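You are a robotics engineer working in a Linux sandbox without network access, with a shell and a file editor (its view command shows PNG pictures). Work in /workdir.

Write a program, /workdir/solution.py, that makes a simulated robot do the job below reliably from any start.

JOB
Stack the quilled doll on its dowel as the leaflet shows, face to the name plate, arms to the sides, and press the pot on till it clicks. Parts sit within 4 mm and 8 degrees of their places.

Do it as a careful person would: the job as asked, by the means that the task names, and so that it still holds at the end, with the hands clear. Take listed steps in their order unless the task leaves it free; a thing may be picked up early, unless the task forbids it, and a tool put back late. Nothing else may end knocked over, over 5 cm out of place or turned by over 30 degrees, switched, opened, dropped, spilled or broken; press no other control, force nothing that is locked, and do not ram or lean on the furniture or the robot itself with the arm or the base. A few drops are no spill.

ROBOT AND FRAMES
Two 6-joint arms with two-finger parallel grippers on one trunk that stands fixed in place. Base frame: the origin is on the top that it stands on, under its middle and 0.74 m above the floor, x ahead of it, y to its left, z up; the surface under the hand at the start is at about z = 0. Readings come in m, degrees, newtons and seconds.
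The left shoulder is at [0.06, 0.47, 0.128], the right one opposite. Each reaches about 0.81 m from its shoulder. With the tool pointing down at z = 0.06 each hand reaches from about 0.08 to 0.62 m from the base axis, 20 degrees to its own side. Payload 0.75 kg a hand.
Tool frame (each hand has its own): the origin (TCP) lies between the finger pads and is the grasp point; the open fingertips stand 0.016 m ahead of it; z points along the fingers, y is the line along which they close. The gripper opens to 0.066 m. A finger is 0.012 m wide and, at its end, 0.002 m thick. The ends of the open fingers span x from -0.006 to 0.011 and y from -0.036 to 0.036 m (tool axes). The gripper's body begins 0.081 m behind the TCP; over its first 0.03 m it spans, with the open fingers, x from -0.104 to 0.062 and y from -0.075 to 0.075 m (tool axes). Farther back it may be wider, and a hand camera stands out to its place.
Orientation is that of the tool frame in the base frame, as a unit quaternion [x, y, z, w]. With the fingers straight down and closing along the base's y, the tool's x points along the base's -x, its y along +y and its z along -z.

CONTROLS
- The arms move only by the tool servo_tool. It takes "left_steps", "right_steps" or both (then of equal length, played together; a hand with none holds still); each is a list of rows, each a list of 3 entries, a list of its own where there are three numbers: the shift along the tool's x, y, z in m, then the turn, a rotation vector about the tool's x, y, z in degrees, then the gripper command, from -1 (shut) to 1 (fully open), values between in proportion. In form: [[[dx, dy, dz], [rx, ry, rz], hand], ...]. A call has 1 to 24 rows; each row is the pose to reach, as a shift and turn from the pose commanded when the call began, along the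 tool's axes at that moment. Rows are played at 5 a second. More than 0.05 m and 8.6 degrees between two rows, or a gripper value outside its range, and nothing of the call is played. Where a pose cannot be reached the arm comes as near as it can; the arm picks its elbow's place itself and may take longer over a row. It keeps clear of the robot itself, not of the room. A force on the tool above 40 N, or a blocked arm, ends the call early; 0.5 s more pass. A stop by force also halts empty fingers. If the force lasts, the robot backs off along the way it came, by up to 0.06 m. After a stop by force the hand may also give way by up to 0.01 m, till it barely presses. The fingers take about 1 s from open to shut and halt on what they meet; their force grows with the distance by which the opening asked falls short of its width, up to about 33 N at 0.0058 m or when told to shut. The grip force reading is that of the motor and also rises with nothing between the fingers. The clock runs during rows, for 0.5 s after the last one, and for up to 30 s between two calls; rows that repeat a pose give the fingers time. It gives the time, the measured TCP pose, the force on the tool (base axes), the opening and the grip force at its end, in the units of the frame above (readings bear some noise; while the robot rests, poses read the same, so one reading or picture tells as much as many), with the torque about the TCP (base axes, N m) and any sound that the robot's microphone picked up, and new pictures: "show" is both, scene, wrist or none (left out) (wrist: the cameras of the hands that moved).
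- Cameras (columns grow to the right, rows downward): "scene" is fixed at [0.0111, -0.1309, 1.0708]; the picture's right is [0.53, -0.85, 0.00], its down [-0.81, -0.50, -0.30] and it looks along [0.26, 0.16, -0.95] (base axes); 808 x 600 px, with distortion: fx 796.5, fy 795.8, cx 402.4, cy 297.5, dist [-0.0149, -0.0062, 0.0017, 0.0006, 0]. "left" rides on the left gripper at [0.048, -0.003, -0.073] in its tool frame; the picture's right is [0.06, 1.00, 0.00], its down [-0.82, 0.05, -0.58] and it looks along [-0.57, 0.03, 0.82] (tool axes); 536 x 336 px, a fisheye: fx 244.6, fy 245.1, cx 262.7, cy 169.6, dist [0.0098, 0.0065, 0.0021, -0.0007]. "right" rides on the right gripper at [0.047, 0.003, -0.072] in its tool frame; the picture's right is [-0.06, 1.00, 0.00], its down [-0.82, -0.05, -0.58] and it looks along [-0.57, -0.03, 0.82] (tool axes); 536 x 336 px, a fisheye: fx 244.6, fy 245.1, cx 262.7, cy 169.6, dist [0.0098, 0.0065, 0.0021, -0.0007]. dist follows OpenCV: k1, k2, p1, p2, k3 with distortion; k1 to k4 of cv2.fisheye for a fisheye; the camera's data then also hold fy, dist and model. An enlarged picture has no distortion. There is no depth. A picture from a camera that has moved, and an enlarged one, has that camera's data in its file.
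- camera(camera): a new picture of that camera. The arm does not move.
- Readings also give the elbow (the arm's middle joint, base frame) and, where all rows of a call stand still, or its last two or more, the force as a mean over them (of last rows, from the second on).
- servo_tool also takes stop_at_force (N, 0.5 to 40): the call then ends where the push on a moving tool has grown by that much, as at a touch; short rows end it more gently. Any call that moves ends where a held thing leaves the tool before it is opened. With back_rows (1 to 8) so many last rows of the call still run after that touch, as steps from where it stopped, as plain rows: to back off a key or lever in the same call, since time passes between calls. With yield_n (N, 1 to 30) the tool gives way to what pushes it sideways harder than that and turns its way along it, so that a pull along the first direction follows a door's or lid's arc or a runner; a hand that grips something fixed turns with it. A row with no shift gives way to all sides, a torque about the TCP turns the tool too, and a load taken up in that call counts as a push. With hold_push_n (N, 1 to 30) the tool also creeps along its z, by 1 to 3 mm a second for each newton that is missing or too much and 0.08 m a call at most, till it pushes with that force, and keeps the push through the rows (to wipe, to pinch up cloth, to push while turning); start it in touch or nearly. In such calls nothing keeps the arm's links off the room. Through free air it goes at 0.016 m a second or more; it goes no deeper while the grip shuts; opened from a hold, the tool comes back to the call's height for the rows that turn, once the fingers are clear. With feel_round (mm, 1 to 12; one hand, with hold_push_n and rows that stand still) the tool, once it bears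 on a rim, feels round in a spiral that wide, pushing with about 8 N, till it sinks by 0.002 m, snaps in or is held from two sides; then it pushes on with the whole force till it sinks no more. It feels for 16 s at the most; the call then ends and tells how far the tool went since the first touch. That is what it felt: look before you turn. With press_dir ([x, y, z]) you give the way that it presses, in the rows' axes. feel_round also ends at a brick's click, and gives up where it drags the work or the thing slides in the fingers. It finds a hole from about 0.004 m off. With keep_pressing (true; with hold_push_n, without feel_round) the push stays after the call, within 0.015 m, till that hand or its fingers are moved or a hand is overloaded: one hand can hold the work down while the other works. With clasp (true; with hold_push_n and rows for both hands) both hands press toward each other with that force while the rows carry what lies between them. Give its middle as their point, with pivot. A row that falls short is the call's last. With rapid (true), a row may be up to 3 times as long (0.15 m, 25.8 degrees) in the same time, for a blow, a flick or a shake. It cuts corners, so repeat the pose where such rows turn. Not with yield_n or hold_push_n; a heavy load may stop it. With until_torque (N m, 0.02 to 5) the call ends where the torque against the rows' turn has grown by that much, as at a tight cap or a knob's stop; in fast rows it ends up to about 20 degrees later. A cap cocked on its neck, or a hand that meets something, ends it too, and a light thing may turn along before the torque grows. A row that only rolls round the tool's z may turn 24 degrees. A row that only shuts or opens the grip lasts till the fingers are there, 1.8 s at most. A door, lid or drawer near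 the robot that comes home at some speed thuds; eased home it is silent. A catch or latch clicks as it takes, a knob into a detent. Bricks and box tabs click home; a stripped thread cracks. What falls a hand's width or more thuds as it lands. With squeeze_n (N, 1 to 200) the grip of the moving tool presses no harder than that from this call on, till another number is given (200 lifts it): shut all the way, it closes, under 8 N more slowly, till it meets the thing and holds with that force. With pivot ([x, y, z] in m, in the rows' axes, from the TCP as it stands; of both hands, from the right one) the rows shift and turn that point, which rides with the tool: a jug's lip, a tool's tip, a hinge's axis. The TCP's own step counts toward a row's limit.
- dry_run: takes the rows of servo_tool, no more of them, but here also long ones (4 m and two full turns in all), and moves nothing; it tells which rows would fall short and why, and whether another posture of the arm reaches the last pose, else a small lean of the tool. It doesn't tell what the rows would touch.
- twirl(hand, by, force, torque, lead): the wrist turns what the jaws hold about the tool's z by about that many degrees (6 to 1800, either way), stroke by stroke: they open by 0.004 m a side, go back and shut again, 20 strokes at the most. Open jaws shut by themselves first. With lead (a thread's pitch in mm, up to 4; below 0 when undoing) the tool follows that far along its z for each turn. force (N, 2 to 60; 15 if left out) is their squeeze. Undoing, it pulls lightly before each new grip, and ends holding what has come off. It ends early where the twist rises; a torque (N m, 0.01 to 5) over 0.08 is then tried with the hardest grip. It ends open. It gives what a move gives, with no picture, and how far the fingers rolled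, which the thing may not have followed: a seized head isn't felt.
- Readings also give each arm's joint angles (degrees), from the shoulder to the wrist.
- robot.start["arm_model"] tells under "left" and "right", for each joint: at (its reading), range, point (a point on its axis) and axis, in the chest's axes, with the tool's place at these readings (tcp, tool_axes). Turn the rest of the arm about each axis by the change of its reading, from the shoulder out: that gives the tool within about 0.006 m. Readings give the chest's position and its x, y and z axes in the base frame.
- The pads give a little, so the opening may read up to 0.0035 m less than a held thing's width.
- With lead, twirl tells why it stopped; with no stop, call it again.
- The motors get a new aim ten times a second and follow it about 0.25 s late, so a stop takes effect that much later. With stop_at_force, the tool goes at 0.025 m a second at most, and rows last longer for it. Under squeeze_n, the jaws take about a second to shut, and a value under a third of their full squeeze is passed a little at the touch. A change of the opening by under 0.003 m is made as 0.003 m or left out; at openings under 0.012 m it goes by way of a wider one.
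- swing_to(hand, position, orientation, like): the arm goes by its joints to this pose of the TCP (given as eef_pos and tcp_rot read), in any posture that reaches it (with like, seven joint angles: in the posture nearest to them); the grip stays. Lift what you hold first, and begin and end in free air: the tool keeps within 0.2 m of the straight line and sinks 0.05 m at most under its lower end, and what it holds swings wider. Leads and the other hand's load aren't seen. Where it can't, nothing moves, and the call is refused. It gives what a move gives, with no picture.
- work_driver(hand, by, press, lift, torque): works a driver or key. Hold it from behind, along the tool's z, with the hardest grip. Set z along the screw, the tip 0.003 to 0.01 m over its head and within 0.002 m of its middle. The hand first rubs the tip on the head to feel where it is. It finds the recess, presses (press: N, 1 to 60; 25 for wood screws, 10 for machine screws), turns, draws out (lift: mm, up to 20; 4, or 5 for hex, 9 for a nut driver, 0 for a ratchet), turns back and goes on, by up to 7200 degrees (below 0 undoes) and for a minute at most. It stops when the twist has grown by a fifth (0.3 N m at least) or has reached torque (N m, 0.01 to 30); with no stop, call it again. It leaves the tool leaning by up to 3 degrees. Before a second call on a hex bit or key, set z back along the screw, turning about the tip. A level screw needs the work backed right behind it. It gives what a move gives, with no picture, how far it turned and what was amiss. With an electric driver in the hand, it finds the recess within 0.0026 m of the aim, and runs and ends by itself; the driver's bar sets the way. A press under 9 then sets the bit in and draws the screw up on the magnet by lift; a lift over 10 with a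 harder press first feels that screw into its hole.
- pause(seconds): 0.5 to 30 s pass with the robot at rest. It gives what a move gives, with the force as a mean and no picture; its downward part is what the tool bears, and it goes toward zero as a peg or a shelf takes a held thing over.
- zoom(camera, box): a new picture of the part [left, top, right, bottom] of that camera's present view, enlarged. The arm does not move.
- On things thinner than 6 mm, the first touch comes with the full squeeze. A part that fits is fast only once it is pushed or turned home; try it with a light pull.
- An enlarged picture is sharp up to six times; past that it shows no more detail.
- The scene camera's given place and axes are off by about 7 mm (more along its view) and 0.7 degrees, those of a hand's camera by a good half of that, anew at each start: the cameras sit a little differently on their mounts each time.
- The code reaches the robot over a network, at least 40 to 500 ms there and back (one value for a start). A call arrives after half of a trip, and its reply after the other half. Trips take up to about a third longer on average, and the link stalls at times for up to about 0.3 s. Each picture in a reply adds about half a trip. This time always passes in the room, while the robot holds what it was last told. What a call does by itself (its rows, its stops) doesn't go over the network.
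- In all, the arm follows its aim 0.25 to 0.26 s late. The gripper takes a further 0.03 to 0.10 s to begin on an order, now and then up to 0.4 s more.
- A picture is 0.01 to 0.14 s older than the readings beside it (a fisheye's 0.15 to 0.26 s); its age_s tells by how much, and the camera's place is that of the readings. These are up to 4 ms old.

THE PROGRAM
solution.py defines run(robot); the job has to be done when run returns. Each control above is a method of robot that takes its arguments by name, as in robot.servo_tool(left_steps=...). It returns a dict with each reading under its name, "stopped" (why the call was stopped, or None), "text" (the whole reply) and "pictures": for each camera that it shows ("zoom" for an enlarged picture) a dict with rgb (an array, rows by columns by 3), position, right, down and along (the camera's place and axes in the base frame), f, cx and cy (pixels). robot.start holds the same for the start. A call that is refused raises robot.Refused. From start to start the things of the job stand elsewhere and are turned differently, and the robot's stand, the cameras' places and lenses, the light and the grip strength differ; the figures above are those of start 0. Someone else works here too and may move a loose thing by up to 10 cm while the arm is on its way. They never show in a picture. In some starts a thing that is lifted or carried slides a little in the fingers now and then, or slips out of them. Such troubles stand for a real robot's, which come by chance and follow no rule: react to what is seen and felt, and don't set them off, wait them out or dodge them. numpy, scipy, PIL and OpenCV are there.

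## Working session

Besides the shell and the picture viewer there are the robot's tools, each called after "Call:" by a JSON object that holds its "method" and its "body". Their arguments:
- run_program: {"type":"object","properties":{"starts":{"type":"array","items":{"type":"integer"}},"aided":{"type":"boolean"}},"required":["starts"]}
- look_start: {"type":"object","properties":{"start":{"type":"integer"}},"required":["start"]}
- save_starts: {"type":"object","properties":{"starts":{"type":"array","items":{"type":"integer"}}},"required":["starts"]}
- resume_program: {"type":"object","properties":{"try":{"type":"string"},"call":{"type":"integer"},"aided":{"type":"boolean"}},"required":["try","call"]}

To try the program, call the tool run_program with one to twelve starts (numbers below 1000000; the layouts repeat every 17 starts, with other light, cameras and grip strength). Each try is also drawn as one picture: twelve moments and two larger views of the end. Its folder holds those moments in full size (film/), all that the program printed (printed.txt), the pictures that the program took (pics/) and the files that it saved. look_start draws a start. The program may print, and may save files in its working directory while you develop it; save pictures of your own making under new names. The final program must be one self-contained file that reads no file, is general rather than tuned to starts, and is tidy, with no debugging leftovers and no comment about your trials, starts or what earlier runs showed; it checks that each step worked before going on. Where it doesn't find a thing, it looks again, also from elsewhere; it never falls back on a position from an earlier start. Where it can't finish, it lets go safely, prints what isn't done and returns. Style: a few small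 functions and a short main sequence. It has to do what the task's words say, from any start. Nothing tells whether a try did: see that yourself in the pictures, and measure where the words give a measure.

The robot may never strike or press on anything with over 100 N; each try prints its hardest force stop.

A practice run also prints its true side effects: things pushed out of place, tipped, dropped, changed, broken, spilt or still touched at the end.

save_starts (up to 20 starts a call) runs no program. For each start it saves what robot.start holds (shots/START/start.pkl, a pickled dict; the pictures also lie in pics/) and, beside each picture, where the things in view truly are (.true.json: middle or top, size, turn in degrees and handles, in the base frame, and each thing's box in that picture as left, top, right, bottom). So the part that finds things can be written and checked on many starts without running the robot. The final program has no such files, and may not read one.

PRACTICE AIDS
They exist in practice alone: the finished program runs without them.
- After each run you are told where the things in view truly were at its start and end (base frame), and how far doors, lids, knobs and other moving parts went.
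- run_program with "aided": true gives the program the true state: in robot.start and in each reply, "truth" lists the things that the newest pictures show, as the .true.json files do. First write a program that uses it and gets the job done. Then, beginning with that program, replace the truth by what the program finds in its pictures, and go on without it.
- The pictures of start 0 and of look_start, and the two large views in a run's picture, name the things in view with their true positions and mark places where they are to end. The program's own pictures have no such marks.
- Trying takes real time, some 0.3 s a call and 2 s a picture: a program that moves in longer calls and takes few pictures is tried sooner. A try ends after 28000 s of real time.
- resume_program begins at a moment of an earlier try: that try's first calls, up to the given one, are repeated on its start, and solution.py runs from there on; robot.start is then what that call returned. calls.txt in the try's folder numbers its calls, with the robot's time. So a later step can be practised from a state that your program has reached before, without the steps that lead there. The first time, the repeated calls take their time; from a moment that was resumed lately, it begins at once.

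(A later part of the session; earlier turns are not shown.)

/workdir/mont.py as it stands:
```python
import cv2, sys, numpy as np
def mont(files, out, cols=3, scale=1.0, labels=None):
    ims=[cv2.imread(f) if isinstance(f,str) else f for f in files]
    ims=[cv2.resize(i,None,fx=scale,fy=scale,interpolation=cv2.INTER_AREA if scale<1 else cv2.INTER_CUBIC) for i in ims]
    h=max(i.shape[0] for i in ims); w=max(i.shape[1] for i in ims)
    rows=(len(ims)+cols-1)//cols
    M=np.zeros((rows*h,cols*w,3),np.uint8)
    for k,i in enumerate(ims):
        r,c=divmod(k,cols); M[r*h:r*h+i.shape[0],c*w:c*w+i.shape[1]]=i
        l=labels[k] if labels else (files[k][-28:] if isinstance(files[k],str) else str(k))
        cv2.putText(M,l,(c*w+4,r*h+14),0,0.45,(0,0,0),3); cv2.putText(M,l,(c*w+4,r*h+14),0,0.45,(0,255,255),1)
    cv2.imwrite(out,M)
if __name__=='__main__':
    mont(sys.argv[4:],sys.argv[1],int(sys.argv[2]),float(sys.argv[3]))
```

View /workdir/v/a.png

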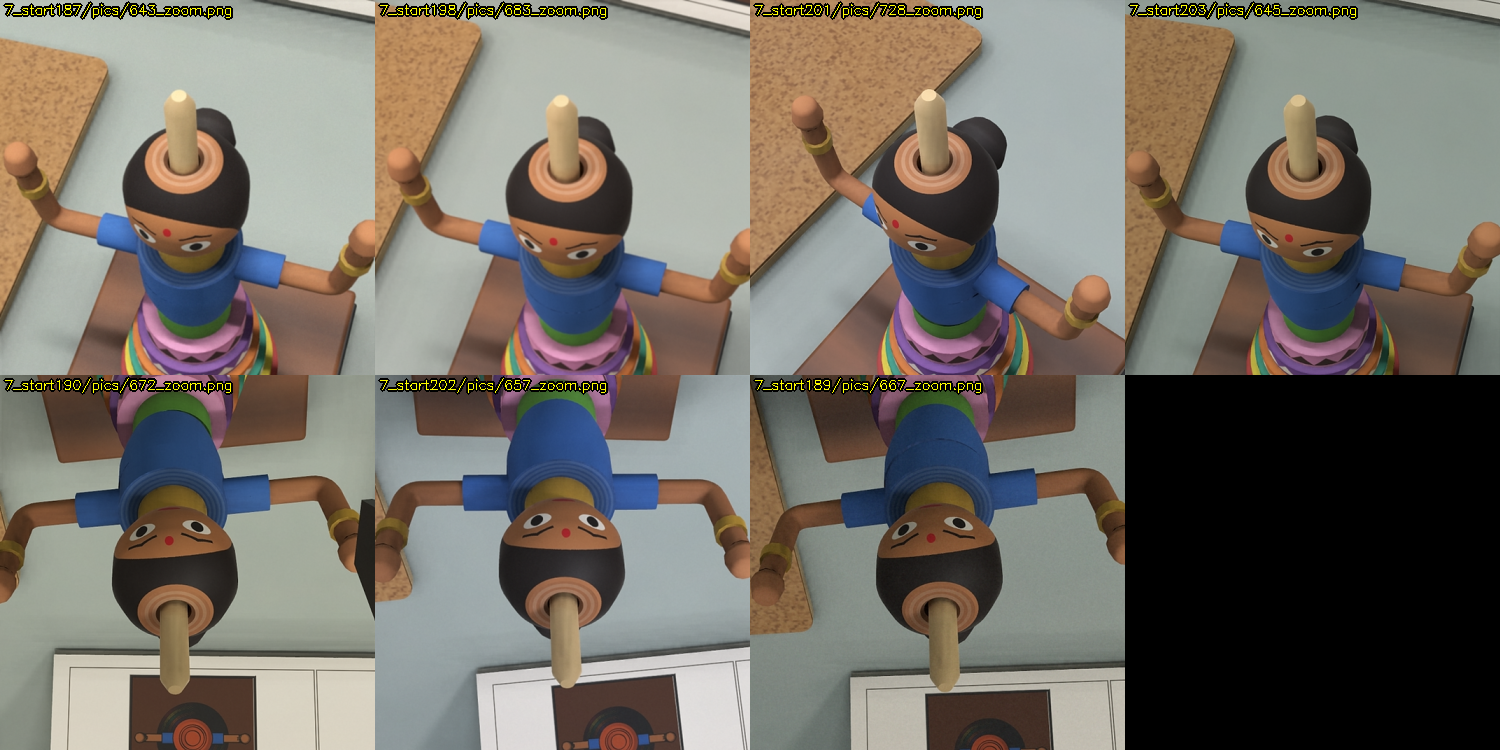

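```bash
cd /workdir && cat src/c_vision.py; sed -n 120,210p src/d_arm.py; cat src/e_calib.py
```

```text
# ---------------------------------------------------------------- vision

TABLE_RGB = np.array([0.56, 0.62, 0.59])  # pictures are balanced so that the table has this colour
GLARE = 1.5  # the brightness given to pixels that are burnt out to white
COLOURS = {  # hue, its tolerance, least and most saturation
    "red": (1, 8, 0.42, 1), "yellow": (60, 17, 0.28, 1), "teal": (165, 14, 0.34, 1),
    "orange": (33, 13, 0.56, 1), "purple": (271, 20, 0.24, 1), "pink": (324, 22, 0.14, 0.6),
    "green": (103, 18, 0.32, 1), "blue": (213, 16, 0.34, 1), "gold": (48, 11, 0.34, 1),
    "clay": (15, 7, 0.54, 1), "skin": (26, 12, 0.3, 1), "cork": (33, 7, 0.36, 0.58),
    "wood": (12, 16, 0.1, 0.53), "brass": (50, 12, 0.33, 1), "pale": (0, 360, -1, 0.5)}
CONVINCING = {HEAD: 1.2, ARMS: 1.28}  # fits that identify these parts; plainer shapes need more
FINGER = np.array([(-3.6, 0, 16), (6.2, 0, 16), (-3.6, 2, 16), (6.2, 2, 16),
                   (-21, 3, -40), (29, 3, -40), (29, 28, -40), (29, 60, -50), (-35, 5, -75), (-35, 60, -75)]) * MM


def colour_map(rgb, colour, size=None):
    """How surely, from 0 to 1, each pixel has that colour; `size` is the thing's width in pixels."""
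    hue, saturation, value = cv2.split(cv2.cvtColor(rgb, cv2.COLOR_RGB2HSV))
    warmth = rgb[..., 0] / (rgb[..., 1] + 1e-6)
    if colour in COLOURS:
        middle, tolerance, least, most = COLOURS[colour]
        if colour == "orange":  # it pales in bright light, and cork in the shade comes close to it
            least += np.interp(value, [0.3, 0.66, 0.78], [0.075, -0.015, -0.14])
        margins = [(tolerance - abs(wrap(hue - middle))) / 3, (saturation - least) / 0.06,
                   (most + 0.03 - saturation) / 0.06, (value - 0.14) / 0.04]
        if colour == "pink":  # so pale that it can burn out
            margins = np.where(value > 0.8 * GLARE, 1, margins)
    elif colour == "hair":
        margins = [(0.52 - value / surroundings(value, size, 75)) / 0.1, (0.4 - saturation) / 0.1,
                   np.maximum(warmth - 0.95, 0.12 - value) / 0.03]
    elif colour == "dark":
        margins = [(0.7 - value / surroundings(value, size)) / 0.3]
    else:
        margins = [(value / surroundings(value, size) - 1.15) / 0.1, (0.16 - saturation) / 0.06,
                   (warmth - 0.93) / 0.02]
    return np.clip(0.5 + np.min(margins, axis=0), 0, 1).astype(np.float32)


def surroundings(value, size, percentile=50):
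    """Brightness around each pixel."""
    small = cv2.resize(np.minimum(value, 1), None, fx=6 / size, fy=6 / size, interpolation=cv2.INTER_AREA)
    return cv2.resize(percentile_filter(small, percentile, 13), value.shape[::-1]) + 0.001


def sample(image, uv, outside=np.nan):
    u, v = np.float32(uv[..., 0]), np.float32(uv[..., 1])
    return cv2.remap(image, u, v, cv2.INTER_LINEAR, borderMode=cv2.BORDER_CONSTANT, borderValue=(outside,) * 4)


def camera_pose(picture):
    T = shift(picture["position"])
    T[:3, :3] = np.column_stack([picture["right"], picture["down"], picture["along"]])
    return shift(origin(T)) @ spin(rotvec_of(T))


def table_colour(pixels):
    """The colour of the table, given pixels in which it is the commonest pale thing."""
    pixels = pixels.reshape(-1, 3).astype(float)
    pale = pixels[pixels.max(1) < 1.35 * pixels.min(1)]
    return np.median(pale[pale[:, 1] > 0.6 * np.percentile(pale[:, 1], 70)], axis=0)


class View:
    """An undistorted picture with its camera's pose."""

    def __init__(self, picture, pose, gain):
        self.picture, self.gain, self.pose, self.eye = picture, gain.copy(), pose, origin(pose)
        self.f, self.centre = picture["f"], np.array([picture["cx"], picture["cy"]])
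        self.clear = np.ones(picture["rgb"].shape[:2], np.float32)

    def balanced(self):
        return cv2.GaussianBlur(np.float32(self.picture["rgb"] * self.gain), (0, 0), 0.8)

    @cached_property
    def shades(self):
        return np.sqrt(self.balanced())

    @cached_property
    def rgb(self):
        """The balanced picture, with a guess at what too much light has cut off."""
        rgb = self.balanced()
        (red, green, blue), burnt_out = cv2.split(rgb), rgb > self.gain * [250, 222, 250]
        if_warm = np.where(burnt_out[..., 1], green, np.minimum(1.8 * green - 0.8 * blue, 2.4 * blue))
        if_pink = green + 1.6 * (blue - green)
        rgb[..., 0] = np.where(burnt_out[..., 0], np.max([red + (red - blue) / 8, if_warm, if_pink], axis=0), red)
        rgb[burnt_out.all(2)] = GLARE
        return rgb

    def project(self, points):
        local = (points - self.eye) @ self.pose[:3, :3]
        return self.centre + self.f * local[..., :2] / np.maximum(local[..., 2:], MM)

    def own_rays(self, uv):
        return unit(np.insert((uv - self.centre) / self.f, 2, 1, axis=-1))

    def rays(self, uv):
        return rotate(self.pose, self.own_rays(uv))

    def on_level(self, uv, height):
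        """The points at this height that show in these pixels."""
        rays = self.rays(uv)
        return self.eye + rays * (height - self.eye[2]) / np.minimum(rays[..., 2:], -0.01)

    def pixels_per_metre(self, point):
        return self.f / max((point - self.eye) @ self.pose[:3, 2], 0.02)

    def hide(self, points):
        """Disregard what lies behind the hull of these points."""
        ahead = points[(points - self.eye) @ self.pose[:3, 2] > 5 * MM]
        if len(ahead):
            hull = cv2.convexHull(np.int32(self.project(ahead)))
            cv2.fillConvexPoly(self.clear, hull, 0)
            cv2.polylines(self.clear, [hull], True, 0, int(3 + self.f / 100))

    def colours_at(self, points):
        """What the view shows at these points; not a number where it does not show them."""
        return sample(np.where(self.clear[..., None] > 0, self.rgb, np.float32(np.nan)), self.project(points))


def edge_offsets(view, uv, normals, reach):
    """How far along each normal the likeliest edge lies; its contrast; whether it is in sight."""
    steps = np.arange(-reach - 2, reach + 3.0)
    line = uv[:, None] + normals[:, None] * steps[:, None]
    shades = sample(view.shades, line, 0)
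    slope = np.linalg.norm(shades[:, 2:] - shades[:, :-2], axis=2)
    before, here, after = slope[:, :-2], slope[:, 1:-1], slope[:, 2:]
    clear = sample(view.clear, line, 0) > 0.99
    peaks = here * (here >= before) * (here >= after) * clear[:, :-4] * clear[:, 4:]
    best = np.arange(len(uv)), np.argmax(peaks * np.exp(-(steps[2:-2] / reach) ** 2), axis=1)
    finer = 0.5 * (before - after)[best] / np.minimum((before - 2 * here + after)[best], -1e-9)
    return best[1] - reach + np.clip(finer, -1, 1), peaks[best], clear[:, reach + 2]


def fit_edges(view, shape, pose, reaches, expected=None, firmness=(1, 1, 1, 3, 3, 3)):
    """Move a pose till the shape's outline lies on the picture's edges: (pose, how well each point fits).

    `firmness` ties it to the expected pose, in pixels for each metre and radian of departure.
    """
    expected, tie = pose if expected is None else expected, np.square(firmness, dtype=float)
    for reach in reaches:
        points, tangents = shape.outline(origin(inverse(pose) @ view.pose))
        if not len(points):
            return expected, np.zeros(1)
        points = transform(pose, points)
        uv = view.project(points)
        normals = unit(view.project(points + 1e-5 * rotate(pose, tangents)) - uv)[:, ::-1] * [1, -1]
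        offset, contrast, seen = edge_offsets(view, uv, normals, reach)
        slopes = np.stack([((view.project(points + 1e-6 * e) - uv) * normals).sum(1) for e in np.eye(3)], 1) / 1e-6
        J = np.c_[slopes, np.cross(points - origin(pose), slopes)]
        back = np.r_[origin(expected) - origin(pose), rotvec_of(expected @ inverse(pose))]
        step = np.zeros(6)
        for spread in np.linspace(reach, 0.3 * reach, 4):
            weight = np.minimum(contrast / 0.04, 1) ** 2 * seen / (1 + ((offset - J @ step) / spread) ** 2) ** 2
            step = np.linalg.solve(J.T * weight @ J + np.diag(tie), J.T @ (weight * offset) + tie * back)
        pose = moved_to(spin(step[3:]) @ pose, origin(pose) + step[:3])
    fits = np.minimum(contrast / 0.025, 1) ** 2 * np.exp(-((offset - J @ step) / 1.3) ** 2)
    return pose, np.pad(fits[seen], (0, max(len(seen) // 3 + 1 - seen.sum(), 0)))


class Patch:
    """The patch of a part's colour nearest to where the part is expected in a view."""

    def __init__(self, view, part, near):
        self.view, self.part, self.distance = view, part, np.linalg.norm(near - view.eye)
        self.noise, size = np.random.default_rng(0), 2 * part.radius * view.pixels_per_metre(near)
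        expected = view.project(near)
        sure = {colour: colour_map(view.rgb, colour, size) for colour in set(part.paint)}
        mask = np.uint8(cv2.GaussianBlur(sure[part.colour] * view.clear, (0, 0), size / 50) > 0.5)
        labels = cv2.connectedComponents(cv2.dilate(mask, np.ones((int(size / 12) + 1,) * 2)))[1] * mask
        patches = [(np.argwhere(labels == i).mean(0)[::-1], area) for i, area in enumerate(np.bincount(labels.ravel()))
                   if i and 0.05 < area / size ** 2 < 2.2] or [(expected, size ** 2)]
        self.centre, self.area = min(patches, key=lambda patch: np.linalg.norm(patch[0] - expected) - patch[1] ** 0.5)
        self.reward = {colour: np.minimum(2 * sure[colour] - 1, 1 if colour == part.colour else 0.1) * view.clear
                       for colour in sure}

    def cover(self, poses):
        """Pixels of the part's surface points in each pose, the area that each covers, and how well it is lit."""
        points, normals = transform(poses, self.part.points), rotate(poses, self.part.normals)
        sight = self.view.eye - points
        depth = -sight @ self.view.pose[:3, 2]
        area = np.maximum((normals * sight).sum(-1), 0) * (self.part.spacing * self.view.f) ** 2 / depth ** 3
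        area *= ~self.part.screened[np.argmax(origin(inverse(poses) @ self.view.pose) @ DIRECTIONS.T, axis=1)]
        return self.view.project(points), area, np.clip(normals[..., 2] + 0.25, 0.25, 1)

    def centred(self, turns, lit_only=False):
        """Poses with these rotations in which the part, or its lit side, lies over the patch."""
        poses = moved_to(turns, self.view.eye + self.distance * self.view.rays(self.centre))
        uv, area, lit = self.cover(poses)
        area = area * (self.part.paint == self.part.colour) * (lit > 0.5 * lit_only) + 1e-9
        middle = (uv * area[..., None]).sum(1) / area.sum(1)[:, None]
        return moved_to(turns, self.view.eye + self.distance * self.view.rays(2 * self.centre - middle))

    def match(self, poses):
        """About 1 for a pose that explains the patch exactly; a wrong colour counts less in the shade."""
        uv, area, lit = self.cover(poses)
        reward = np.zeros(area.shape)
        for colour in self.reward:
            reward[:, self.part.paint == colour] = sample(self.reward[colour], uv[:, self.part.paint == colour], 0)
        elsewhere = area[:, self.part.paint != self.part.colour].sum(1)
        return (np.maximum(reward, -lit) * area).sum(1) / (self.area + 0.1 * elsewhere)

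    def jiggled(self, pose, scale, count):
        moves = rotate(self.view.pose, self.noise.normal(size=(count, 3)) * [0.6 * MM, 0.6 * MM, 4 * MM] * scale)
        return moved_to(spin(self.noise.normal(size=(count, 3)) * 0.1 * scale) @ pose, origin(pose) + moves)

    def polish(self, pose):
        for scale in np.geomspace(1, 0.25, 6):
            tries = self.jiggled(pose, scale, 80)
            best = tries[np.argsort(-self.match(tries))[:8]]
            pose = moved_to(spin(rotvec_of(best @ inverse(pose)).mean(0)) @ pose, origin(best).mean(0))
        return pose


def difference(part, a, b):
    """Degrees between two poses of a part, leaving out the turns that make no difference."""
    between = inverse(a) @ b
    tilt = abs(wrap(tilt_of(between), 180)) if part.two_sided else tilt_of(between)
    return np.maximum(tilt, abs(wrap(yaw_of(between), part.period))) if part.period else tilt


def likeliest_poses(patch, count):
    """The best of all ways that the part could lie, no two of them alike."""
    turns = spin(Rotation.random(2400 if patch.part.period else 400, 0).as_rotvec())
    batches = [patch.centred(batch) for batch in turns.reshape(-1, 200, 4, 4)]
    poses, chosen = np.vstack(batches)[np.argsort(-np.hstack([patch.match(batch) for batch in batches]))], []
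    while len(chosen) < count:
        chosen.append(poses[0])
        poses = poses[difference(patch.part, poses[0], poses) > 20]
    return chosen


def turned_like(part, pose, other):
    """Of the poses in which the part looks the same, the one nearest to another pose."""
    if part.two_sided and pose[:3, 2] @ other[:3, 2] < 0:
        pose = pose @ turn("x", 180)
    off = yaw_of(inverse(pose) @ other)
    return pose @ turn("z", off - wrap(off, part.period) if part.period else off)


def facing(patch, pose, guess):
    """The head's ball fits however it is turned: find the turn that its face and bun bear out."""
    starts = pose @ turn("x", [[0], [180]]) @ turn("z", range(0, 360, 8))
    poses, fits = zip(*(fit_edges(patch.view, HEAD, start, (6, 3)) for start in np.vstack(starts)))
    poses, evidence = np.array(poses), np.array([(fit - 0.3).sum() for fit in fits])
    surprise = np.minimum(difference(HEAD, guess, poses) / 10, 4) + tilt_of(inverse(guess) @ poses) / 20
    return poses[np.argmax(evidence + 100 * patch.match(poses) - surprise)]


def somersaults(patch, pose):
    """The poses that a part goes through as it tumbles toward the camera; their outlines are much alike."""
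    turns = turn("y", range(15, 360, 15))
    if patch.part.period:
        return pose @ turns
    poses = patch.centred(turned_toward(pose, patch.view.eye) @ turns)
    return np.vstack([shift(farther * (origin(poses) - patch.view.eye)) @ poses for farther in (-0.08, 0, 0.08, 0.16)])


def ranked_fits(view, part, guess):
    """Poses that the part may have near the guess, best first, each with how well it fits (up to 2)."""
    patch = Patch(view, part, origin(guess))

    def fitted(start, first_reaches=(12, 8)):
        pose, _ = fit_edges(view, part, start, first_reaches, firmness=(1, 1, 1, 60, 60, 60))
        pose, fits = fit_edges(view, part, pose, (5, 4, 3, 3, 2, 2))
        surprise = min(difference(part, guess, pose) / 20 + apart(guess, pose) / 0.02, 1)
        sunk = max(-3 * MM - transform(pose, part.points)[:, 2].min(), 0)
        away, guessed_away = (T[:3, 2] @ unit(origin(T) - view.eye) for T in (pose, guess))
        wrong_end = part is ARMS and away > 0.8 or part is BODICE and away * guessed_away < -0.75  # alike end-on
        overturned = part is ARMS and pose[:3, 2] @ guess[:3, 2] < -0.5
        doubt = surprise / 25 + 30 * sunk + 0.15 * wrong_end + 0.06 * overturned
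        return fits.mean() + np.clip(patch.match(pose[None])[0], 0.7 - surprise, 0.9) - doubt, pose

    found = [fitted(T) for T in (guess, *patch.centred(guess[None]), *patch.centred(guess[None], lit_only=True))]
    if max(fit for fit, _ in found) < 1.6:
        sideways = rotate(view.pose, grid([-20, 0, 20], [-20, 0, 20], [0])) / view.pixels_per_metre(origin(guess))
        found += [fitted(T) for T in (*shift(sideways) @ guess, *map(patch.polish, likeliest_poses(patch, 5)))]
    if part in (ARMS, BODICE):
        found += [fitted(T) for T in somersaults(patch, max(found, key=lambda entry: entry[0])[1])]
    for _ in range(6):
        found.sort(key=lambda entry: -entry[0])
        if 0.9 < found[0][0] < 1.55:
            found += [fitted(T) for _, pose in found[:4] for T in patch.jiggled(pose, 1.2, 2)]
    found.sort(key=lambda entry: -entry[0])
    if part is HEAD and found[0][0] > 0.9:
        fit, pose = fitted(facing(patch, found[0][1], guess), [3])
        if fit > found[0][0] - 0.12 * (difference(HEAD, found[0][1], pose) > 10):
            found.insert(0, (fit, pose))
    return found


def locate(view, part, guess, enough=2):
    """The pose of a part near the guess, however it is turned; a poorer fit is `enough` if it is as guessed."""
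    for fit, pose in ranked_fits(view, part, guess):
        as_guessed = difference(part, guess, pose) < 15 and apart(guess, pose) < 9 * MM
        if fit > CONVINCING.get(part, 1.38) and apart(guess, pose) < 0.035 or as_guessed and fit > enough:
            return turned_like(part, pose, guess)
    raise Setback(f"the {part.name} is not in view")


def blue_part_at(view, pose):
    """Tell the bodice from the pair of arms, whose middle looks much like it."""
    as_bodice, as_arms = (ranked_fits(view, part, pose)[0][0] for part in (BODICE, ARMS))
    return BODICE if as_bodice > as_arms + 0.2 else ARMS

            raise Setback(f"the {self.side} arm {self.reply['stopped']}")

    def swing(self, *stations):
        """Go by the joints through the given sets of joint angles."""
        rows = [self.joints]
        for joints in stations:
            poses = self.pose_at(np.linspace(rows[-1], joints, 21))
            steps = inverse(poses[:-1]) @ poses[1:]
            count = 20 * max(np.linalg.norm(origin(steps), axis=1).max() / 0.028, angle_of(steps).max() / 7.5)
            rows.extend(np.linspace(rows[-1], joints, int(count) + 2)[1:])
        for first in range(0, len(rows) - 1, 23):
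            self.follow(rows[first:first + 24])

    def line(self, pose, stride=0.025, **options):
        """Go straight to a pose; a turn too small for the wrist to follow is left out."""
        start = self.pose
        way, twist = origin(pose) - origin(start), rotvec_of(pose @ inverse(start))
        twist *= np.linalg.norm(twist) > 0.015
        count = min(int(max(np.linalg.norm(way) / stride, np.linalg.norm(twist) / 0.1)) + 1, 24)
        share = np.linspace(0, 1, count + 1)[1:, None]
        self.follow(self.joints_for(moved_to(spin(share * twist) @ start, origin(start) + share * way)), **options)

    def glide(self, pose, stretch=0.02):
        """Go straight to a pose, correcting the way after each stretch; false if the hand bears on something."""
        start = self.pose
        for place in np.linspace(origin(start), origin(pose), int(apart(start, pose) / stretch) + 2)[1:]:
            self.line(moved_to(pose, place), stretch / 3)
            if self.push > BEARING and place[2] < origin(start)[2]:
                return False
        return True

    def settle(self, pose, tolerance=(MM, MM, MM)):
        """Go straight to a pose and correct what the soft joints leave over."""
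        for _ in range(8):
            self.line(pose, 0.01)
            if np.linalg.norm((origin(pose) - origin(self.pose)) / tolerance) < 1 or self.push > BEARING:
                break
        if apart(pose, self.pose) > 5 * MM:
            raise Setback(f"the {self.side} hand is held back")

    def creep(self, step, until):
        """Aim straight up or down in small steps till a condition holds."""
        start = self.pose
        for _ in range(25):
            if until():
                break
            self.line(raised(start, (origin(self.pose) - origin(start))[2] + step))

    def set_opening(self, opening, **options):
        self.opening = min(opening, OPEN)
        self.servo([np.eye(4)] * 2, **options)

    def photograph(self, zoom=WIDE, middle=(268, 168)):
        if not self.at_rest:
            self.read(self.call("pause", seconds=0.5), at_rest=True)
        half = np.array([268, 168]) / zoom
        middle = np.clip(middle, half, [536, 336] - half)
        box = np.r_[middle - half, middle + half].astype(int).tolist()
        return self.view_of(self.call("zoom", camera=self.side, box=box)["pictures"]["zoom"])

    def faces(self, pose):
        """Whether a thing with this pose is well within the camera's view."""
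        return unit(origin(inverse(self.pose @ self.mount) @ pose))[2] > 0.85

    def look_at(self, point, span):
        """An enlarged view of about `span` metres around a point."""
        x, y, z = transform(inverse(self.pose @ self.mount), point)[0]
        off_axis = np.arctan2(np.hypot(x, y), z) * unit(np.array([x, y]))
        zoom = 536 / self.lens["f"] * np.linalg.norm([x, y, z]) / span
        return self.photograph(np.clip(zoom, WIDE, 6), [self.lens["cx"], self.lens["cy"]] + self.lens["f"] * off_axis)

    def true_camera(self, stated):
        return self.pose_at(joint_angles(self.shoulder, stated @ inverse(self.stated_mount))) @ self.mount

    def view_of(self, picture):
        view = View(picture, self.true_camera(camera_pose(picture)), self.gain)
        for side in (-1, 1):
            view.hide(transform(view.pose @ inverse(self.mount), (FINGER + [0, self.width / 2, 0]) * [1, side, 1]))
        return view

    def without_load(self, view):
        for lathe in self.part.lathes if self.part else []:
            view.hide(transform(self.load, lathe.surface(1.5 * MM)[0]))
        return view


# ---------------------------------------------------------------- calibration

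BOARD_TOP = 8 * MM
TIP_CORNERS = np.array([(6.2 * MM, -OPEN / 2, 16 * MM), (6.2 * MM, OPEN / 2, 16 * MM)])


def fingertip_rays(arm, views):
    """Lines of sight to the corners of the open fingertips, which stay dark in every view."""
    light = np.percentile([view.picture["rgb"][..., 1] for view in views], 80, axis=0)
    dark = cv2.resize(light, None, fx=4, fy=4) < 0.62 * np.percentile(light, 65)
    dark = cv2.morphologyEx(np.uint8(dark), cv2.MORPH_OPEN, np.ones((3, 3)))
    borders = cv2.findContours(dark, cv2.RETR_EXTERNAL, cv2.CHAIN_APPROX_NONE)[0]
    rays = views[0].own_rays((np.vstack([b for b in borders if cv2.contourArea(b) > dark.size / 80])[:, 0] - 1.5) / 4)
    x, y, z = rotate(arm.stated_mount, rays).T
    return rays[[np.argmax((x - 0.5 * abs(y)) / z - 9 * (y * side < 0)) for side in (-1, 1)]]


def cork_mask(view):
    cork = np.uint8(colour_map(cv2.blur(view.rgb, (5, 5)), "cork") > 0.3)
    return cv2.erode(cv2.morphologyEx(cork, cv2.MORPH_OPEN, np.ones((21, 21))), np.ones((7, 7)))


def cork_specks(view):
    """Pixels and descriptions of the specks in the cork."""
    finder = cv2.SIFT_create(1200, contrastThreshold=0.004)
    specks, looks = finder.detectAndCompute(view.picture["rgb"][..., 0].copy(), cork_mask(view))
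    return np.reshape([speck.pt for speck in specks], (-1, 2)) - 0.25, looks


def cork_matches(views):
    """Specks that show in two views: the numbers of the views, and the rays in their cameras."""
    uv, looks = zip(*map(cork_specks, views))
    numbers, rays = [], []
    for a, b in combinations([i for i in range(len(views)) if len(uv[i]) > 20], 2):
        near = cdist(views[a].on_level(uv[a], BOARD_TOP), views[b].on_level(uv[b], BOARD_TOP)) < 0.08
        rivals = cv2.BFMatcher().knnMatch(looks[a], looks[b], 2, mask=np.uint8(near))
        pairs = np.array([(uv[a][m[0].queryIdx], uv[b][m[0].trainIdx])
                          for m in rivals if len(m) == 2 and m[0].distance < 0.8 * m[1].distance])
        if len(pairs) >= 12:
            pairs = pairs[cv2.findHomography(pairs[:, 0], pairs[:, 1], cv2.RANSAC, 1.2)[1].ravel() > 0]
        if len(pairs) >= 12:
            pairs = pairs[::len(pairs) // 30 + 1]
            numbers += [(a, b)] * len(pairs)
            rays.append(np.stack([views[a].own_rays(pairs[:, 0]), views[b].own_rays(pairs[:, 1])], 1))
    if len(rays) < len(views) / 2:
        raise Setback("too little of the cork boards is in view to calibrate the arms")
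    return np.array(numbers), np.vstack(rays)


def calibrate(table_views, finger_views):
    """Set the joint offsets and camera mounts for which all views agree; both are given by arm."""
    arms = list(table_views)
    numbers, rays = cork_matches([view for arm in arms for view in table_views[arm]])
    tips = {arm: fingertip_rays(arm, finger_views[arm]) for arm in arms}
    stated = {arm: np.array([camera_pose(view.picture) for view in table_views[arm]]) for arm in arms}

    def misfit(errors):
        for arm, error in zip(arms, errors.reshape(2, -1)):
            arm.offsets = error[:6] * [1.5, 1.5, 1.5, 3, 3, 3]
            arm.mount = arm.stated_mount @ shift(error[6:9] * [3, 3, 7] * MM) @ spin(0.005 * error[9:12])
            arm.tool = shift(1.5 * MM * error[12:])
        cameras = np.vstack([arm.true_camera(stated[arm]) for arm in arms])[numbers]
        eye, ray = origin(cameras), rotate(cameras, rays[..., None, :])[..., 0, :]
        specks = eye + ray * (BOARD_TOP - eye[..., 2:]) / ray[..., 2:]
        corners = np.ravel([unit(transform(inverse(arm.mount), TIP_CORNERS)) - tips[arm] for arm in arms])
        return np.r_[np.diff(specks[..., :2], axis=1).ravel() / MM, np.tile(np.r_[corners * 400, errors / 2], 20)]

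    rough = least_squares(misfit, np.zeros(30), loss="soft_l1", max_nfev=30).x
    if np.median(abs(misfit(least_squares(misfit, rough, loss="cauchy", max_nfev=15).x))) > 1:
        misfit(np.zeros(30))
        raise Setback("the pictures of the cork boards do not agree")
```

```bash
cd /workdir && awk 'length>120' solution.py | wc -l; python -m pyflakes solution.py 2>&1 | head; grep -nE "open\(|pickle|truth|imwrite|TODO|debug" solution.py; cp solution.py dev/final_v5.py; python -c "import solution; print('ok')"
```

```text
0
python3.13: No module named pyflakes
ok
```

Call:
{"method": "run_program", "body": {"starts": [204,205,208,209,210,211,212,213], "aided": false}}

```text
start 204: the program ran to its end; ended at 1041 s after 695 calls; force stops 0; side effects: none; picture: runs/038_start204/film.png
truly, at the start (base frame, m): doll stand middle [0.25, -0.075, 0.09], turned -90.0 degrees; skirt coil middle [0.277, 0.177, 0.013], turned 3.0 degrees; skirt coil middle [0.267, 0.021, 0.013], turned -13.0 degrees; skirt coil middle [0.085, 0.126, 0.005], turned -112.0 degrees; skirt coil middle [0.386, 0.066, 0.013], turned 19.0 degrees; skirt coil middle [0.314, -0.161, 0.012], turned 163.0 degrees; skirt coil middle [0.255, 0.253, 0.005], turned -90.0 degrees; belt coil middle [0.22, -0.2, 0.013], turned -90.0 degrees; bodice coil middle [0.399, -0.381, 0.013], turned 18.0 degrees; pair of arms middle [0.444, -0.25, 0.018], turned 101.0 degrees; necklace coil middle [0.394, -0.058, 0.005], turned 96.0 degrees; doll head middle [0.352, -0.418, 0.013], turned 143.0 degrees; head pad coil middle [0.415, -0.132, 0.005], turned 172.0 degrees; water pot middle [0.29, -0.26, 0.024], turned -90.0 degrees; board of doll parts middle [0.29, -0.26, 0.004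], turned -90.0 degrees; board of skirt coils middle [0.29, 0.11, 0.004], turned -90.0 degrees
truly, at the end (base frame, m): doll stand middle [0.249, -0.074, 0.09], turned -90.0 degrees; skirt coil middle [0.248, -0.073, 0.029], turned 17.0 degrees; skirt coil middle [0.248, -0.073, 0.039], turned -109.0 degrees; skirt coil middle [0.248, -0.073, 0.049], turned 158.0 degrees; skirt coil middle [0.248, -0.073, 0.059], turned 19.0 degrees; skirt coil middle [0.249, -0.073, 0.069], turned 173.0 degrees; skirt coil middle [0.249, -0.073, 0.078], turned 110.0 degrees; belt coil middle [0.249, -0.073, 0.088], turned 68.0 degrees; bodice coil middle [0.249, -0.074, 0.103], turned 167.0 degrees; pair of arms middle [0.249, -0.074, 0.131], turned 90.0 degrees; necklace coil middle [0.249, -0.074, 0.128], turned 85.0 degrees; doll head middle [0.252, -0.074, 0.145], turned -90.0 degrees; head pad coil middle [0.249, -0.074, 0.163], turned -177.0 degrees; water pot middle [0.249, -0.074, 0.184], turned 64.0 degrees; board of doll parts middle [0.29, -0.26, 0.004], turned -90.0 degrees; board of skirt coils middle [0.29, 0.11, 0.004], turned -90.0 degrees

start 205: the program ran to its end; ended at 1034 s after 664 calls; force stops 0; side effects: none; picture: runs/038_start205/film.png
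truly, at the start (base frame, m): doll stand middle [0.2, -0.075, 0.09], turned -90.0 degrees; skirt coil middle [0.152, 0.266, 0.005], turned -127.0 degrees; skirt coil middle [0.162, 0.085, 0.013], turned 61.0 degrees; skirt coil middle [0.322, 0.075, 0.013], turned -143.0 degrees; skirt coil middle [0.234, 0.253, 0.005], turned 154.0 degrees; skirt coil middle [0.073, 0.088, 0.005], turned -97.0 degrees; skirt coil middle [0.152, 0.171, 0.013], turned -156.0 degrees; belt coil middle [0.161, -0.153, 0.005], turned 158.0 degrees; bodice coil middle [0.315, -0.124, 0.01], turned -180.0 degrees; pair of arms middle [0.419, -0.339, 0.018], turned 69.0 degrees; necklace coil middle [0.221, -0.317, 0.013], turned -153.0 degrees; doll head middle [0.253, -0.451, 0.013], turned -24.0 degrees; head pad coil middle [0.325, 0.0, 0.005], turned -61.0 degrees; water pot middle [0.259, -0.279, 0.024], turned -89.0 degrees; board of skirt coils middle [0.24, 0.11, 0.004], turned -90.0 degrees; doll leaflet middle [0.505, 0.057, 0.133], turned -83.0 degrees
truly, at the end (base frame, m): doll stand middle [0.2, -0.076, 0.09], turned -90.0 degrees; skirt coil middle [0.2, -0.075, 0.029], turned 56.0 degrees; skirt coil middle [0.2, -0.076, 0.039], turned -39.0 degrees; skirt coil middle [0.2, -0.075, 0.049], turned -174.0 degrees; skirt coil middle [0.2, -0.075, 0.059], turned -175.0 degrees; skirt coil middle [0.2, -0.075, 0.069], turned -56.0 degrees; skirt coil middle [0.2, -0.075, 0.078], turned 56.0 degrees; belt coil middle [0.2, -0.075, 0.088], turned 162.0 degrees; bodice coil middle [0.2, -0.075, 0.103], turned -162.0 degrees; pair of arms middle [0.201, -0.075, 0.131], turned 91.0 degrees; necklace coil middle [0.2, -0.075, 0.128], turned 100.0 degrees; doll head middle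 [0.204, -0.076, 0.145], turned -88.0 degrees; head pad coil middle [0.201, -0.076, 0.163], turned 40.0 degrees; water pot middle [0.2, -0.076, 0.184], turned 72.0 degrees; board of doll parts middle [0.259, -0.279, 0.004], turned -89.0 degrees; board of skirt coils middle [0.239, 0.11, 0.004], turned -90.0 degrees

start 208: the program ran to its end; ended at 1048 s after 677 calls; force stops 0; side effects: none; picture: runs/038_start208/film.png
truly, at the start (base frame, m): doll stand middle [0.188, -0.028, 0.09], turned -93.0 degrees; skirt coil middle [0.301, 0.163, 0.013], turned 28.0 degrees; skirt coil middle [0.128, 0.099, 0.011], turned 28.0 degrees; skirt coil middle [0.307, -0.1, 0.01], turned -3.0 degrees; skirt coil middle [0.324, 0.013, 0.005], turned -116.0 degrees; skirt coil middle [0.186, 0.299, 0.005], turned -16.0 degrees; skirt coil middle [0.265, 0.091, 0.013], turned -12.0 degrees; belt coil middle [0.227, -0.109, 0.01], turned -65.0 degrees; bodice coil middle [0.18, -0.209, 0.018], turned -119.0 degrees; pair of arms middle [0.41, -0.177, 0.018], turned -21.0 degrees; necklace coil middle [0.291, -0.177, 0.013], turned 50.0 degrees; doll head middle [0.296, -0.351, 0.013], turned -89.0 degrees; head pad coil middle [0.298, -0.3, 0.013], turned -156.0 degrees; water pot middle [0.24, -0.21, 0.024], turned -90.0 degrees; doll leaflet middle [0.481, 0.108, 0.133], turned -91.0 degrees; board of skirt coils middle [0.24, 0.16, 0.004], turned -90.0 degrees
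truly, at the end (base frame, m): doll stand middle [0.187, -0.025, 0.09], turned -93.0 degrees; skirt coil middle [0.187, -0.025, 0.029], turned -9.0 degrees; skirt coil middle [0.187, -0.025, 0.039], turned 66.0 degrees; skirt coil middle [0.187, -0.025, 0.049], turned 31.0 degrees; skirt coil middle [0.187, -0.025, 0.059], turned 120.0 degrees; skirt coil middle [0.187, -0.025, 0.069], turned 39.0 degrees; skirt coil middle [0.187, -0.025, 0.078], turned -158.0 degrees; belt coil middle [0.187, -0.025, 0.088], turned -23.0 degrees; bodice coil middle [0.187, -0.025, 0.103], turned 75.0 degrees; pair of arms middle [0.187, -0.025, 0.131], turned 86.0 degrees; necklace coil middle [0.187, -0.026, 0.128], turned 66.0 degrees; doll head middle [0.191, -0.025, 0.145], turned -93.0 degrees; head pad coil middle [0.187, -0.025, 0.163], turned 43.0 degrees; water pot middle [0.187, -0.025, 0.184], turned 107.0 degrees; board of doll parts middle [0.238, -0.211, 0.004], turned -90.0 degrees; board of skirt coils middle [0.24, 0.159, 0.004], turned -90.0 degrees

start 209: the program ran to its end; ended at 1379 s after 790 calls; force stops 0; side effects: none; picture: runs/038_start209/film.png
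truly, at the start (base frame, m): doll stand middle [0.287, -0.027, 0.09], turned -102.0 degrees; skirt coil middle [0.423, 0.205, 0.013], turned 59.0 degrees; skirt coil middle [0.169, 0.124, 0.005], turned -161.0 degrees; skirt coil middle [0.421, 0.299, 0.005], turned -12.0 degrees; skirt coil middle [0.285, 0.176, 0.013], turned 76.0 degrees; skirt coil middle [0.39, 0.009, 0.005], turned -143.0 degrees; skirt coil middle [0.319, 0.31, 0.005], turned -79.0 degrees; belt coil middle [0.295, -0.146, 0.013], turned 38.0 degrees; bodice coil middle [0.282, -0.257, 0.018], turned 134.0 degrees; pair of arms middle [0.421, -0.263, 0.026], turned 93.0 degrees; necklace coil middle [0.481, -0.178, 0.005], turned 132.0 degrees; doll head middle [0.385, 0.079, 0.021], turned 33.0 degrees; head pad coil middle [0.343, -0.122, 0.013], turned 146.0 degrees; water pot middle [0.34, -0.21, 0.024], turned -90.0 degrees; board of doll parts middle [0.34, -0.21, 0.004], turned -90.0 degrees; board of skirt coils middle [0.34, 0.16, 0.004], turned -90.0 degrees
truly, at the end (base frame, m): doll stand middle [0.288, -0.03, 0.09], turned -101.0 degrees; skirt coil middle [0.288, -0.03, 0.029], turned 144.0 degrees; skirt coil middle [0.288, -0.031, 0.039], turned 168.0 degrees; skirt coil middle [0.287, -0.031, 0.049], turned 67.0 degrees; skirt coil middle [0.287, -0.031, 0.059], turned -51.0 degrees; skirt coil middle [0.287, -0.031, 0.069], turned 116.0 degrees; skirt coil middle [0.287, -0.031, 0.078], turned 21.0 degrees; belt coil middle [0.287, -0.031, 0.088], turned 57.0 degrees; bodice coil middle [0.287, -0.031, 0.103], turned -87.0 degrees; pair of arms middle [0.287, -0.031, 0.131], turned 72.0 degrees; necklace coil middle [0.287, -0.03, 0.128], turned -131.0 degrees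; doll head middle [0.291, -0.031, 0.145], turned -102.0 degrees; head pad coil middle [0.288, -0.031, 0.163], turned 35.0 degrees; water pot middle [0.288, -0.03, 0.184], turned 150.0 degrees; board of doll parts middle [0.342, -0.209, 0.004], turned -90.0 degrees; board of skirt coils middle [0.34, 0.16, 0.004], turned -90.0 degrees

start 210: the program ran to its end; ended at 1106 s after 670 calls; force stops 0; side effects: none; picture: runs/038_start210/film.png
truly, at the start (base frame, m): doll stand middle [0.125, -0.011, 0.09], turned -100.0 degrees; skirt coil middle [0.236, 0.337, 0.005], turned 20.0 degrees; skirt coil middle [0.13, 0.093, 0.013], turned 8.0 degrees; skirt coil middle [0.259, 0.046, 0.009], turned 53.0 degrees; skirt coil middle [0.037, 0.197, 0.005], turned -149.0 degrees; skirt coil middle [0.163, 0.218, 0.013], turned -53.0 degrees; skirt coil middle [0.156, 0.313, 0.005], turned -56.0 degrees; belt coil middle [0.144, -0.128, 0.013], turned -169.0 degrees; bodice coil middle [0.157, -0.262, 0.018], turned -10.0 degrees; pair of arms middle [0.398, -0.281, 0.018], turned -81.0 degrees; necklace coil middle [0.283, -0.156, 0.013], turned -93.0 degrees; doll head middle [0.269, -0.087, 0.013], turned 131.0 degrees; head pad coil middle [0.163, -0.356, 0.005], turned 29.0 degrees; water pot middle [0.203, -0.219, 0.024], turned -93.0 degrees; doll leaflet middle [0.421, 0.125, 0.133], turned -86.0 degrees; board of skirt coils middle [0.19, 0.16, 0.004], turned -90.0 degrees
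truly, at the end (base frame, m): doll stand middle [0.125, -0.014, 0.09], turned -99.0 degrees; skirt coil middle [0.125, -0.014, 0.029], turned 143.0 degrees; skirt coil middle [0.124, -0.014, 0.039], turned 21.0 degrees; skirt coil middle [0.125, -0.014, 0.049], turned 14.0 degrees; skirt coil middle [0.124, -0.014, 0.059], turned 24.0 degrees; skirt coil middle [0.124, -0.014, 0.069], turned 118.0 degrees; skirt coil middle [0.124, -0.014, 0.078], turned 108.0 degrees; belt coil middle [0.125, -0.014, 0.088], turned -8.0 degrees; bodice coil middle [0.125, -0.014, 0.103], turned -80.0 degrees; pair of arms middle [0.125, -0.014, 0.131], turned -98.0 degrees; necklace coil middle [0.125, -0.014, 0.128], turned -32.0 degrees; doll head middle [0.129, -0.014, 0.145], turned -99.0 degrees; head pad coil middle [0.125, -0.014, 0.163], turned -63.0 degrees; water pot middle [0.125, -0.014, 0.184], turned 177.0 degrees; board of doll parts middle [0.203, -0.218, 0.004], turned -94.0 degrees; doll leaflet middle [0.421, 0.125, 0.133], turned -86.0 degrees

start 211: the program ran to its end; ended at 1038 s after 672 calls; force stops 0; side effects: none; picture: runs/038_start211/film.png
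truly, at the start (base frame, m): doll stand middle [0.25, -0.025, 0.09], turned -90.0 degrees; skirt coil middle [0.365, 0.128, 0.013], turned -176.0 degrees; skirt coil middle [0.28, 0.07, 0.013], turned 95.0 degrees; skirt coil middle [0.235, 0.207, 0.013], turned 6.0 degrees; skirt coil middle [0.126, 0.168, 0.005], turned 170.0 degrees; skirt coil middle [0.38, 0.022, 0.005], turned 23.0 degrees; skirt coil middle [0.169, 0.243, 0.005], turned 167.0 degrees; belt coil middle [0.189, -0.104, 0.005], turned 87.0 degrees; bodice coil middle [0.37, -0.1, 0.018], turned 10.0 degrees; pair of arms middle [0.461, -0.131, 0.018], turned -159.0 degrees; necklace coil middle [0.272, -0.364, 0.005], turned -144.0 degrees; doll head middle [0.401, -0.365, 0.013], turned -58.0 degrees; head pad coil middle [0.426, -0.236, 0.008], turned 175.0 degrees; water pot middle [0.309, -0.195, 0.024], turned -89.0 degrees; board of skirt coils middle [0.29, 0.16, 0.004], turned -90.0 degrees; board of doll parts middle [0.309, -0.195, 0.004], turned -89.0 degrees
truly, at the end (base frame, m): doll stand middle [0.25, -0.025, 0.09], turned -90.0 degrees; skirt coil middle [0.25, -0.025, 0.029], turned -109.0 degrees; skirt coil middle [0.249, -0.025, 0.039], turned -17.0 degrees; skirt coil middle [0.249, -0.025, 0.049], turned 31.0 degrees; skirt coil middle [0.249, -0.025, 0.059], turned 41.0 degrees; skirt coil middle [0.249, -0.025, 0.069], turned 11.0 degrees; skirt coil middle [0.25, -0.025, 0.078], turned 32.0 degrees; belt coil middle [0.25, -0.025, 0.088], turned 102.0 degrees; bodice coil middle [0.249, -0.025, 0.103], turned 21.0 degrees; pair of arms middle [0.249, -0.025, 0.131], turned -90.0 degrees; necklace coil middle [0.249, -0.026, 0.128], turned 146.0 degrees; doll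 head middle [0.254, -0.025, 0.145], turned -91.0 degrees; head pad coil middle [0.25, -0.025, 0.163], turned -168.0 degrees; water pot middle [0.25, -0.025, 0.184], turned -138.0 degrees; board of doll parts middle [0.309, -0.201, 0.004], turned -88.0 degrees; board of skirt coils middle [0.286, 0.16, 0.004], turned -91.0 degrees

start 212: the program ran to its end; ended at 1290 s after 674 calls; force stops 0; side effects: none; picture: runs/038_start212/film.png
truly, at the start (base frame, m): doll stand middle [0.23, -0.018, 0.09], turned -100.0 degrees; skirt coil middle [0.305, 0.21, 0.013], turned -90.0 degrees; skirt coil middle [0.157, 0.122, 0.013], turned -32.0 degrees; skirt coil middle [0.348, 0.044, 0.009], turned -100.0 degrees; skirt coil middle [0.119, 0.197, 0.009], turned 116.0 degrees; skirt coil middle [0.261, 0.338, 0.005], turned 176.0 degrees; skirt coil middle [0.19, 0.327, 0.005], turned 83.0 degrees; belt coil middle [0.209, -0.117, 0.013], turned 154.0 degrees; bodice coil middle [0.347, -0.287, 0.018], turned 123.0 degrees; pair of arms middle [0.342, -0.147, 0.026], turned -72.0 degrees; necklace coil middle [0.285, -0.365, 0.005], turned 176.0 degrees; doll head middle [0.349, -0.041, 0.013], turned 115.0 degrees; head pad coil middle [0.236, -0.279, 0.013], turned -51.0 degrees; water pot middle [0.254, -0.204, 0.024], turned -87.0 degrees; doll leaflet middle [0.506, 0.097, 0.133], turned -91.0 degrees; board of skirt coils middle [0.24, 0.16, 0.004], turned -90.0 degrees
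truly, at the end (base frame, m): doll stand middle [0.23, -0.023, 0.09], turned -100.0 degrees; skirt coil middle [0.23, -0.023, 0.029], turned -3.0 degrees; skirt coil middle [0.23, -0.024, 0.039], turned -161.0 degrees; skirt coil middle [0.23, -0.024, 0.049], turned -139.0 degrees; skirt coil middle [0.23, -0.024, 0.059], turned 176.0 degrees; skirt coil middle [0.23, -0.024, 0.069], turned -165.0 degrees; skirt coil middle [0.23, -0.024, 0.078], turned 147.0 degrees; belt coil middle [0.23, -0.024, 0.088], turned -56.0 degrees; bodice coil middle [0.23, -0.024, 0.103], turned -38.0 degrees; pair of arms middle [0.23, -0.024, 0.131], turned -101.0 degrees; necklace coil middle [0.23, -0.024, 0.128], turned 66.0 degrees; doll head middle [0.234, -0.024, 0.145], turned -98.0 degrees; head pad coil middle [0.23, -0.024, 0.163], turned -93.0 degrees; water pot middle [0.23, -0.023, 0.184], turned 114.0 degrees; board of doll parts middle [0.255, -0.203, 0.004], turned -87.0 degrees; board of skirt coils middle [0.24, 0.16, 0.004], turned -90.0 degrees

start 213: the program ran to its end; ended at 1038 s after 661 calls; force stops 0; side effects: none; picture: runs/038_start213/film.png
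truly, at the start (base frame, m): doll stand middle [0.191, -0.005, 0.09], turned -89.0 degrees; skirt coil middle [0.27, 0.319, 0.005], turned 169.0 degrees; skirt coil middle [0.142, 0.108, 0.013], turned 123.0 degrees; skirt coil middle [0.339, 0.008, 0.005], turned -87.0 degrees; skirt coil middle [0.009, 0.144, 0.005], turned 129.0 degrees; skirt coil middle [0.187, 0.338, 0.005], turned -151.0 degrees; skirt coil middle [0.284, 0.188, 0.013], turned 17.0 degrees; belt coil middle [0.086, -0.121, 0.005], turned 160.0 degrees; bodice coil middle [0.29, -0.059, 0.01], turned 116.0 degrees; pair of arms middle [0.307, -0.193, 0.026], turned 71.0 degrees; necklace coil middle [0.239, -0.143, 0.013], turned 157.0 degrees; doll head middle [0.489, -0.132, 0.013], turned -63.0 degrees; head pad coil middle [0.213, -0.304, 0.013], turned -101.0 degrees; water pot middle [0.24, -0.21, 0.024], turned -90.0 degrees; doll leaflet middle [0.485, 0.122, 0.133], turned -90.0 degrees; board of skirt coils middle [0.24, 0.16, 0.004], turned -90.0 degrees
truly, at the end (base frame, m): doll stand middle [0.192, -0.004, 0.09], turned -89.0 degrees; skirt coil middle [0.192, -0.004, 0.029], turned 178.0 degrees; skirt coil middle [0.193, -0.004, 0.039], turned 26.0 degrees; skirt coil middle [0.193, -0.004, 0.049], turned 26.0 degrees; skirt coil middle [0.193, -0.004, 0.059], turned -20.0 degrees; skirt coil middle [0.193, -0.004, 0.069], turned -92.0 degrees; skirt coil middle [0.193, -0.004, 0.078], turned -148.0 degrees; belt coil middle [0.192, -0.004, 0.088], turned 101.0 degrees; bodice coil middle [0.192, -0.004, 0.103], turned 120.0 degrees; pair of arms middle [0.192, -0.004, 0.131], turned -89.0 degrees; necklace coil middle [0.193, -0.004, 0.128], turned 97.0 degrees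; doll head middle [0.196, -0.004, 0.145], turned -88.0 degrees; head pad coil middle [0.193, -0.004, 0.163], turned -149.0 degrees; water pot middle [0.192, -0.004, 0.184], turned 82.0 degrees; board of doll parts middle [0.24, -0.21, 0.004], turned -90.0 degrees; board of skirt coils middle [0.24, 0.159, 0.004], turned -90.0 degrees
```

```bash
cd /workdir; for s in 204 205 208 209 210 211 212 213; do echo "== $s: $(cat runs/038_start$s/printed.txt | tr '\n' ' ')"; done; f=""; for s in 204 205 208 209 210 211 212 213; do f="$f $(ls runs/038_start$s/pics/*zoom.png | sort -V | tail -19 | head -1)"; done; python mont.py v/a.png 4 0.7 $f; python mont.py v/b.png 8 0.36 $(ls runs/038_start209/pics/*zoom.png | sort -V | tail -56)
```

```text
== 204: 
== 205: 
== 208: 
== 209: 
== 210: 
== 211: 
== 212: 
== 213: 
```

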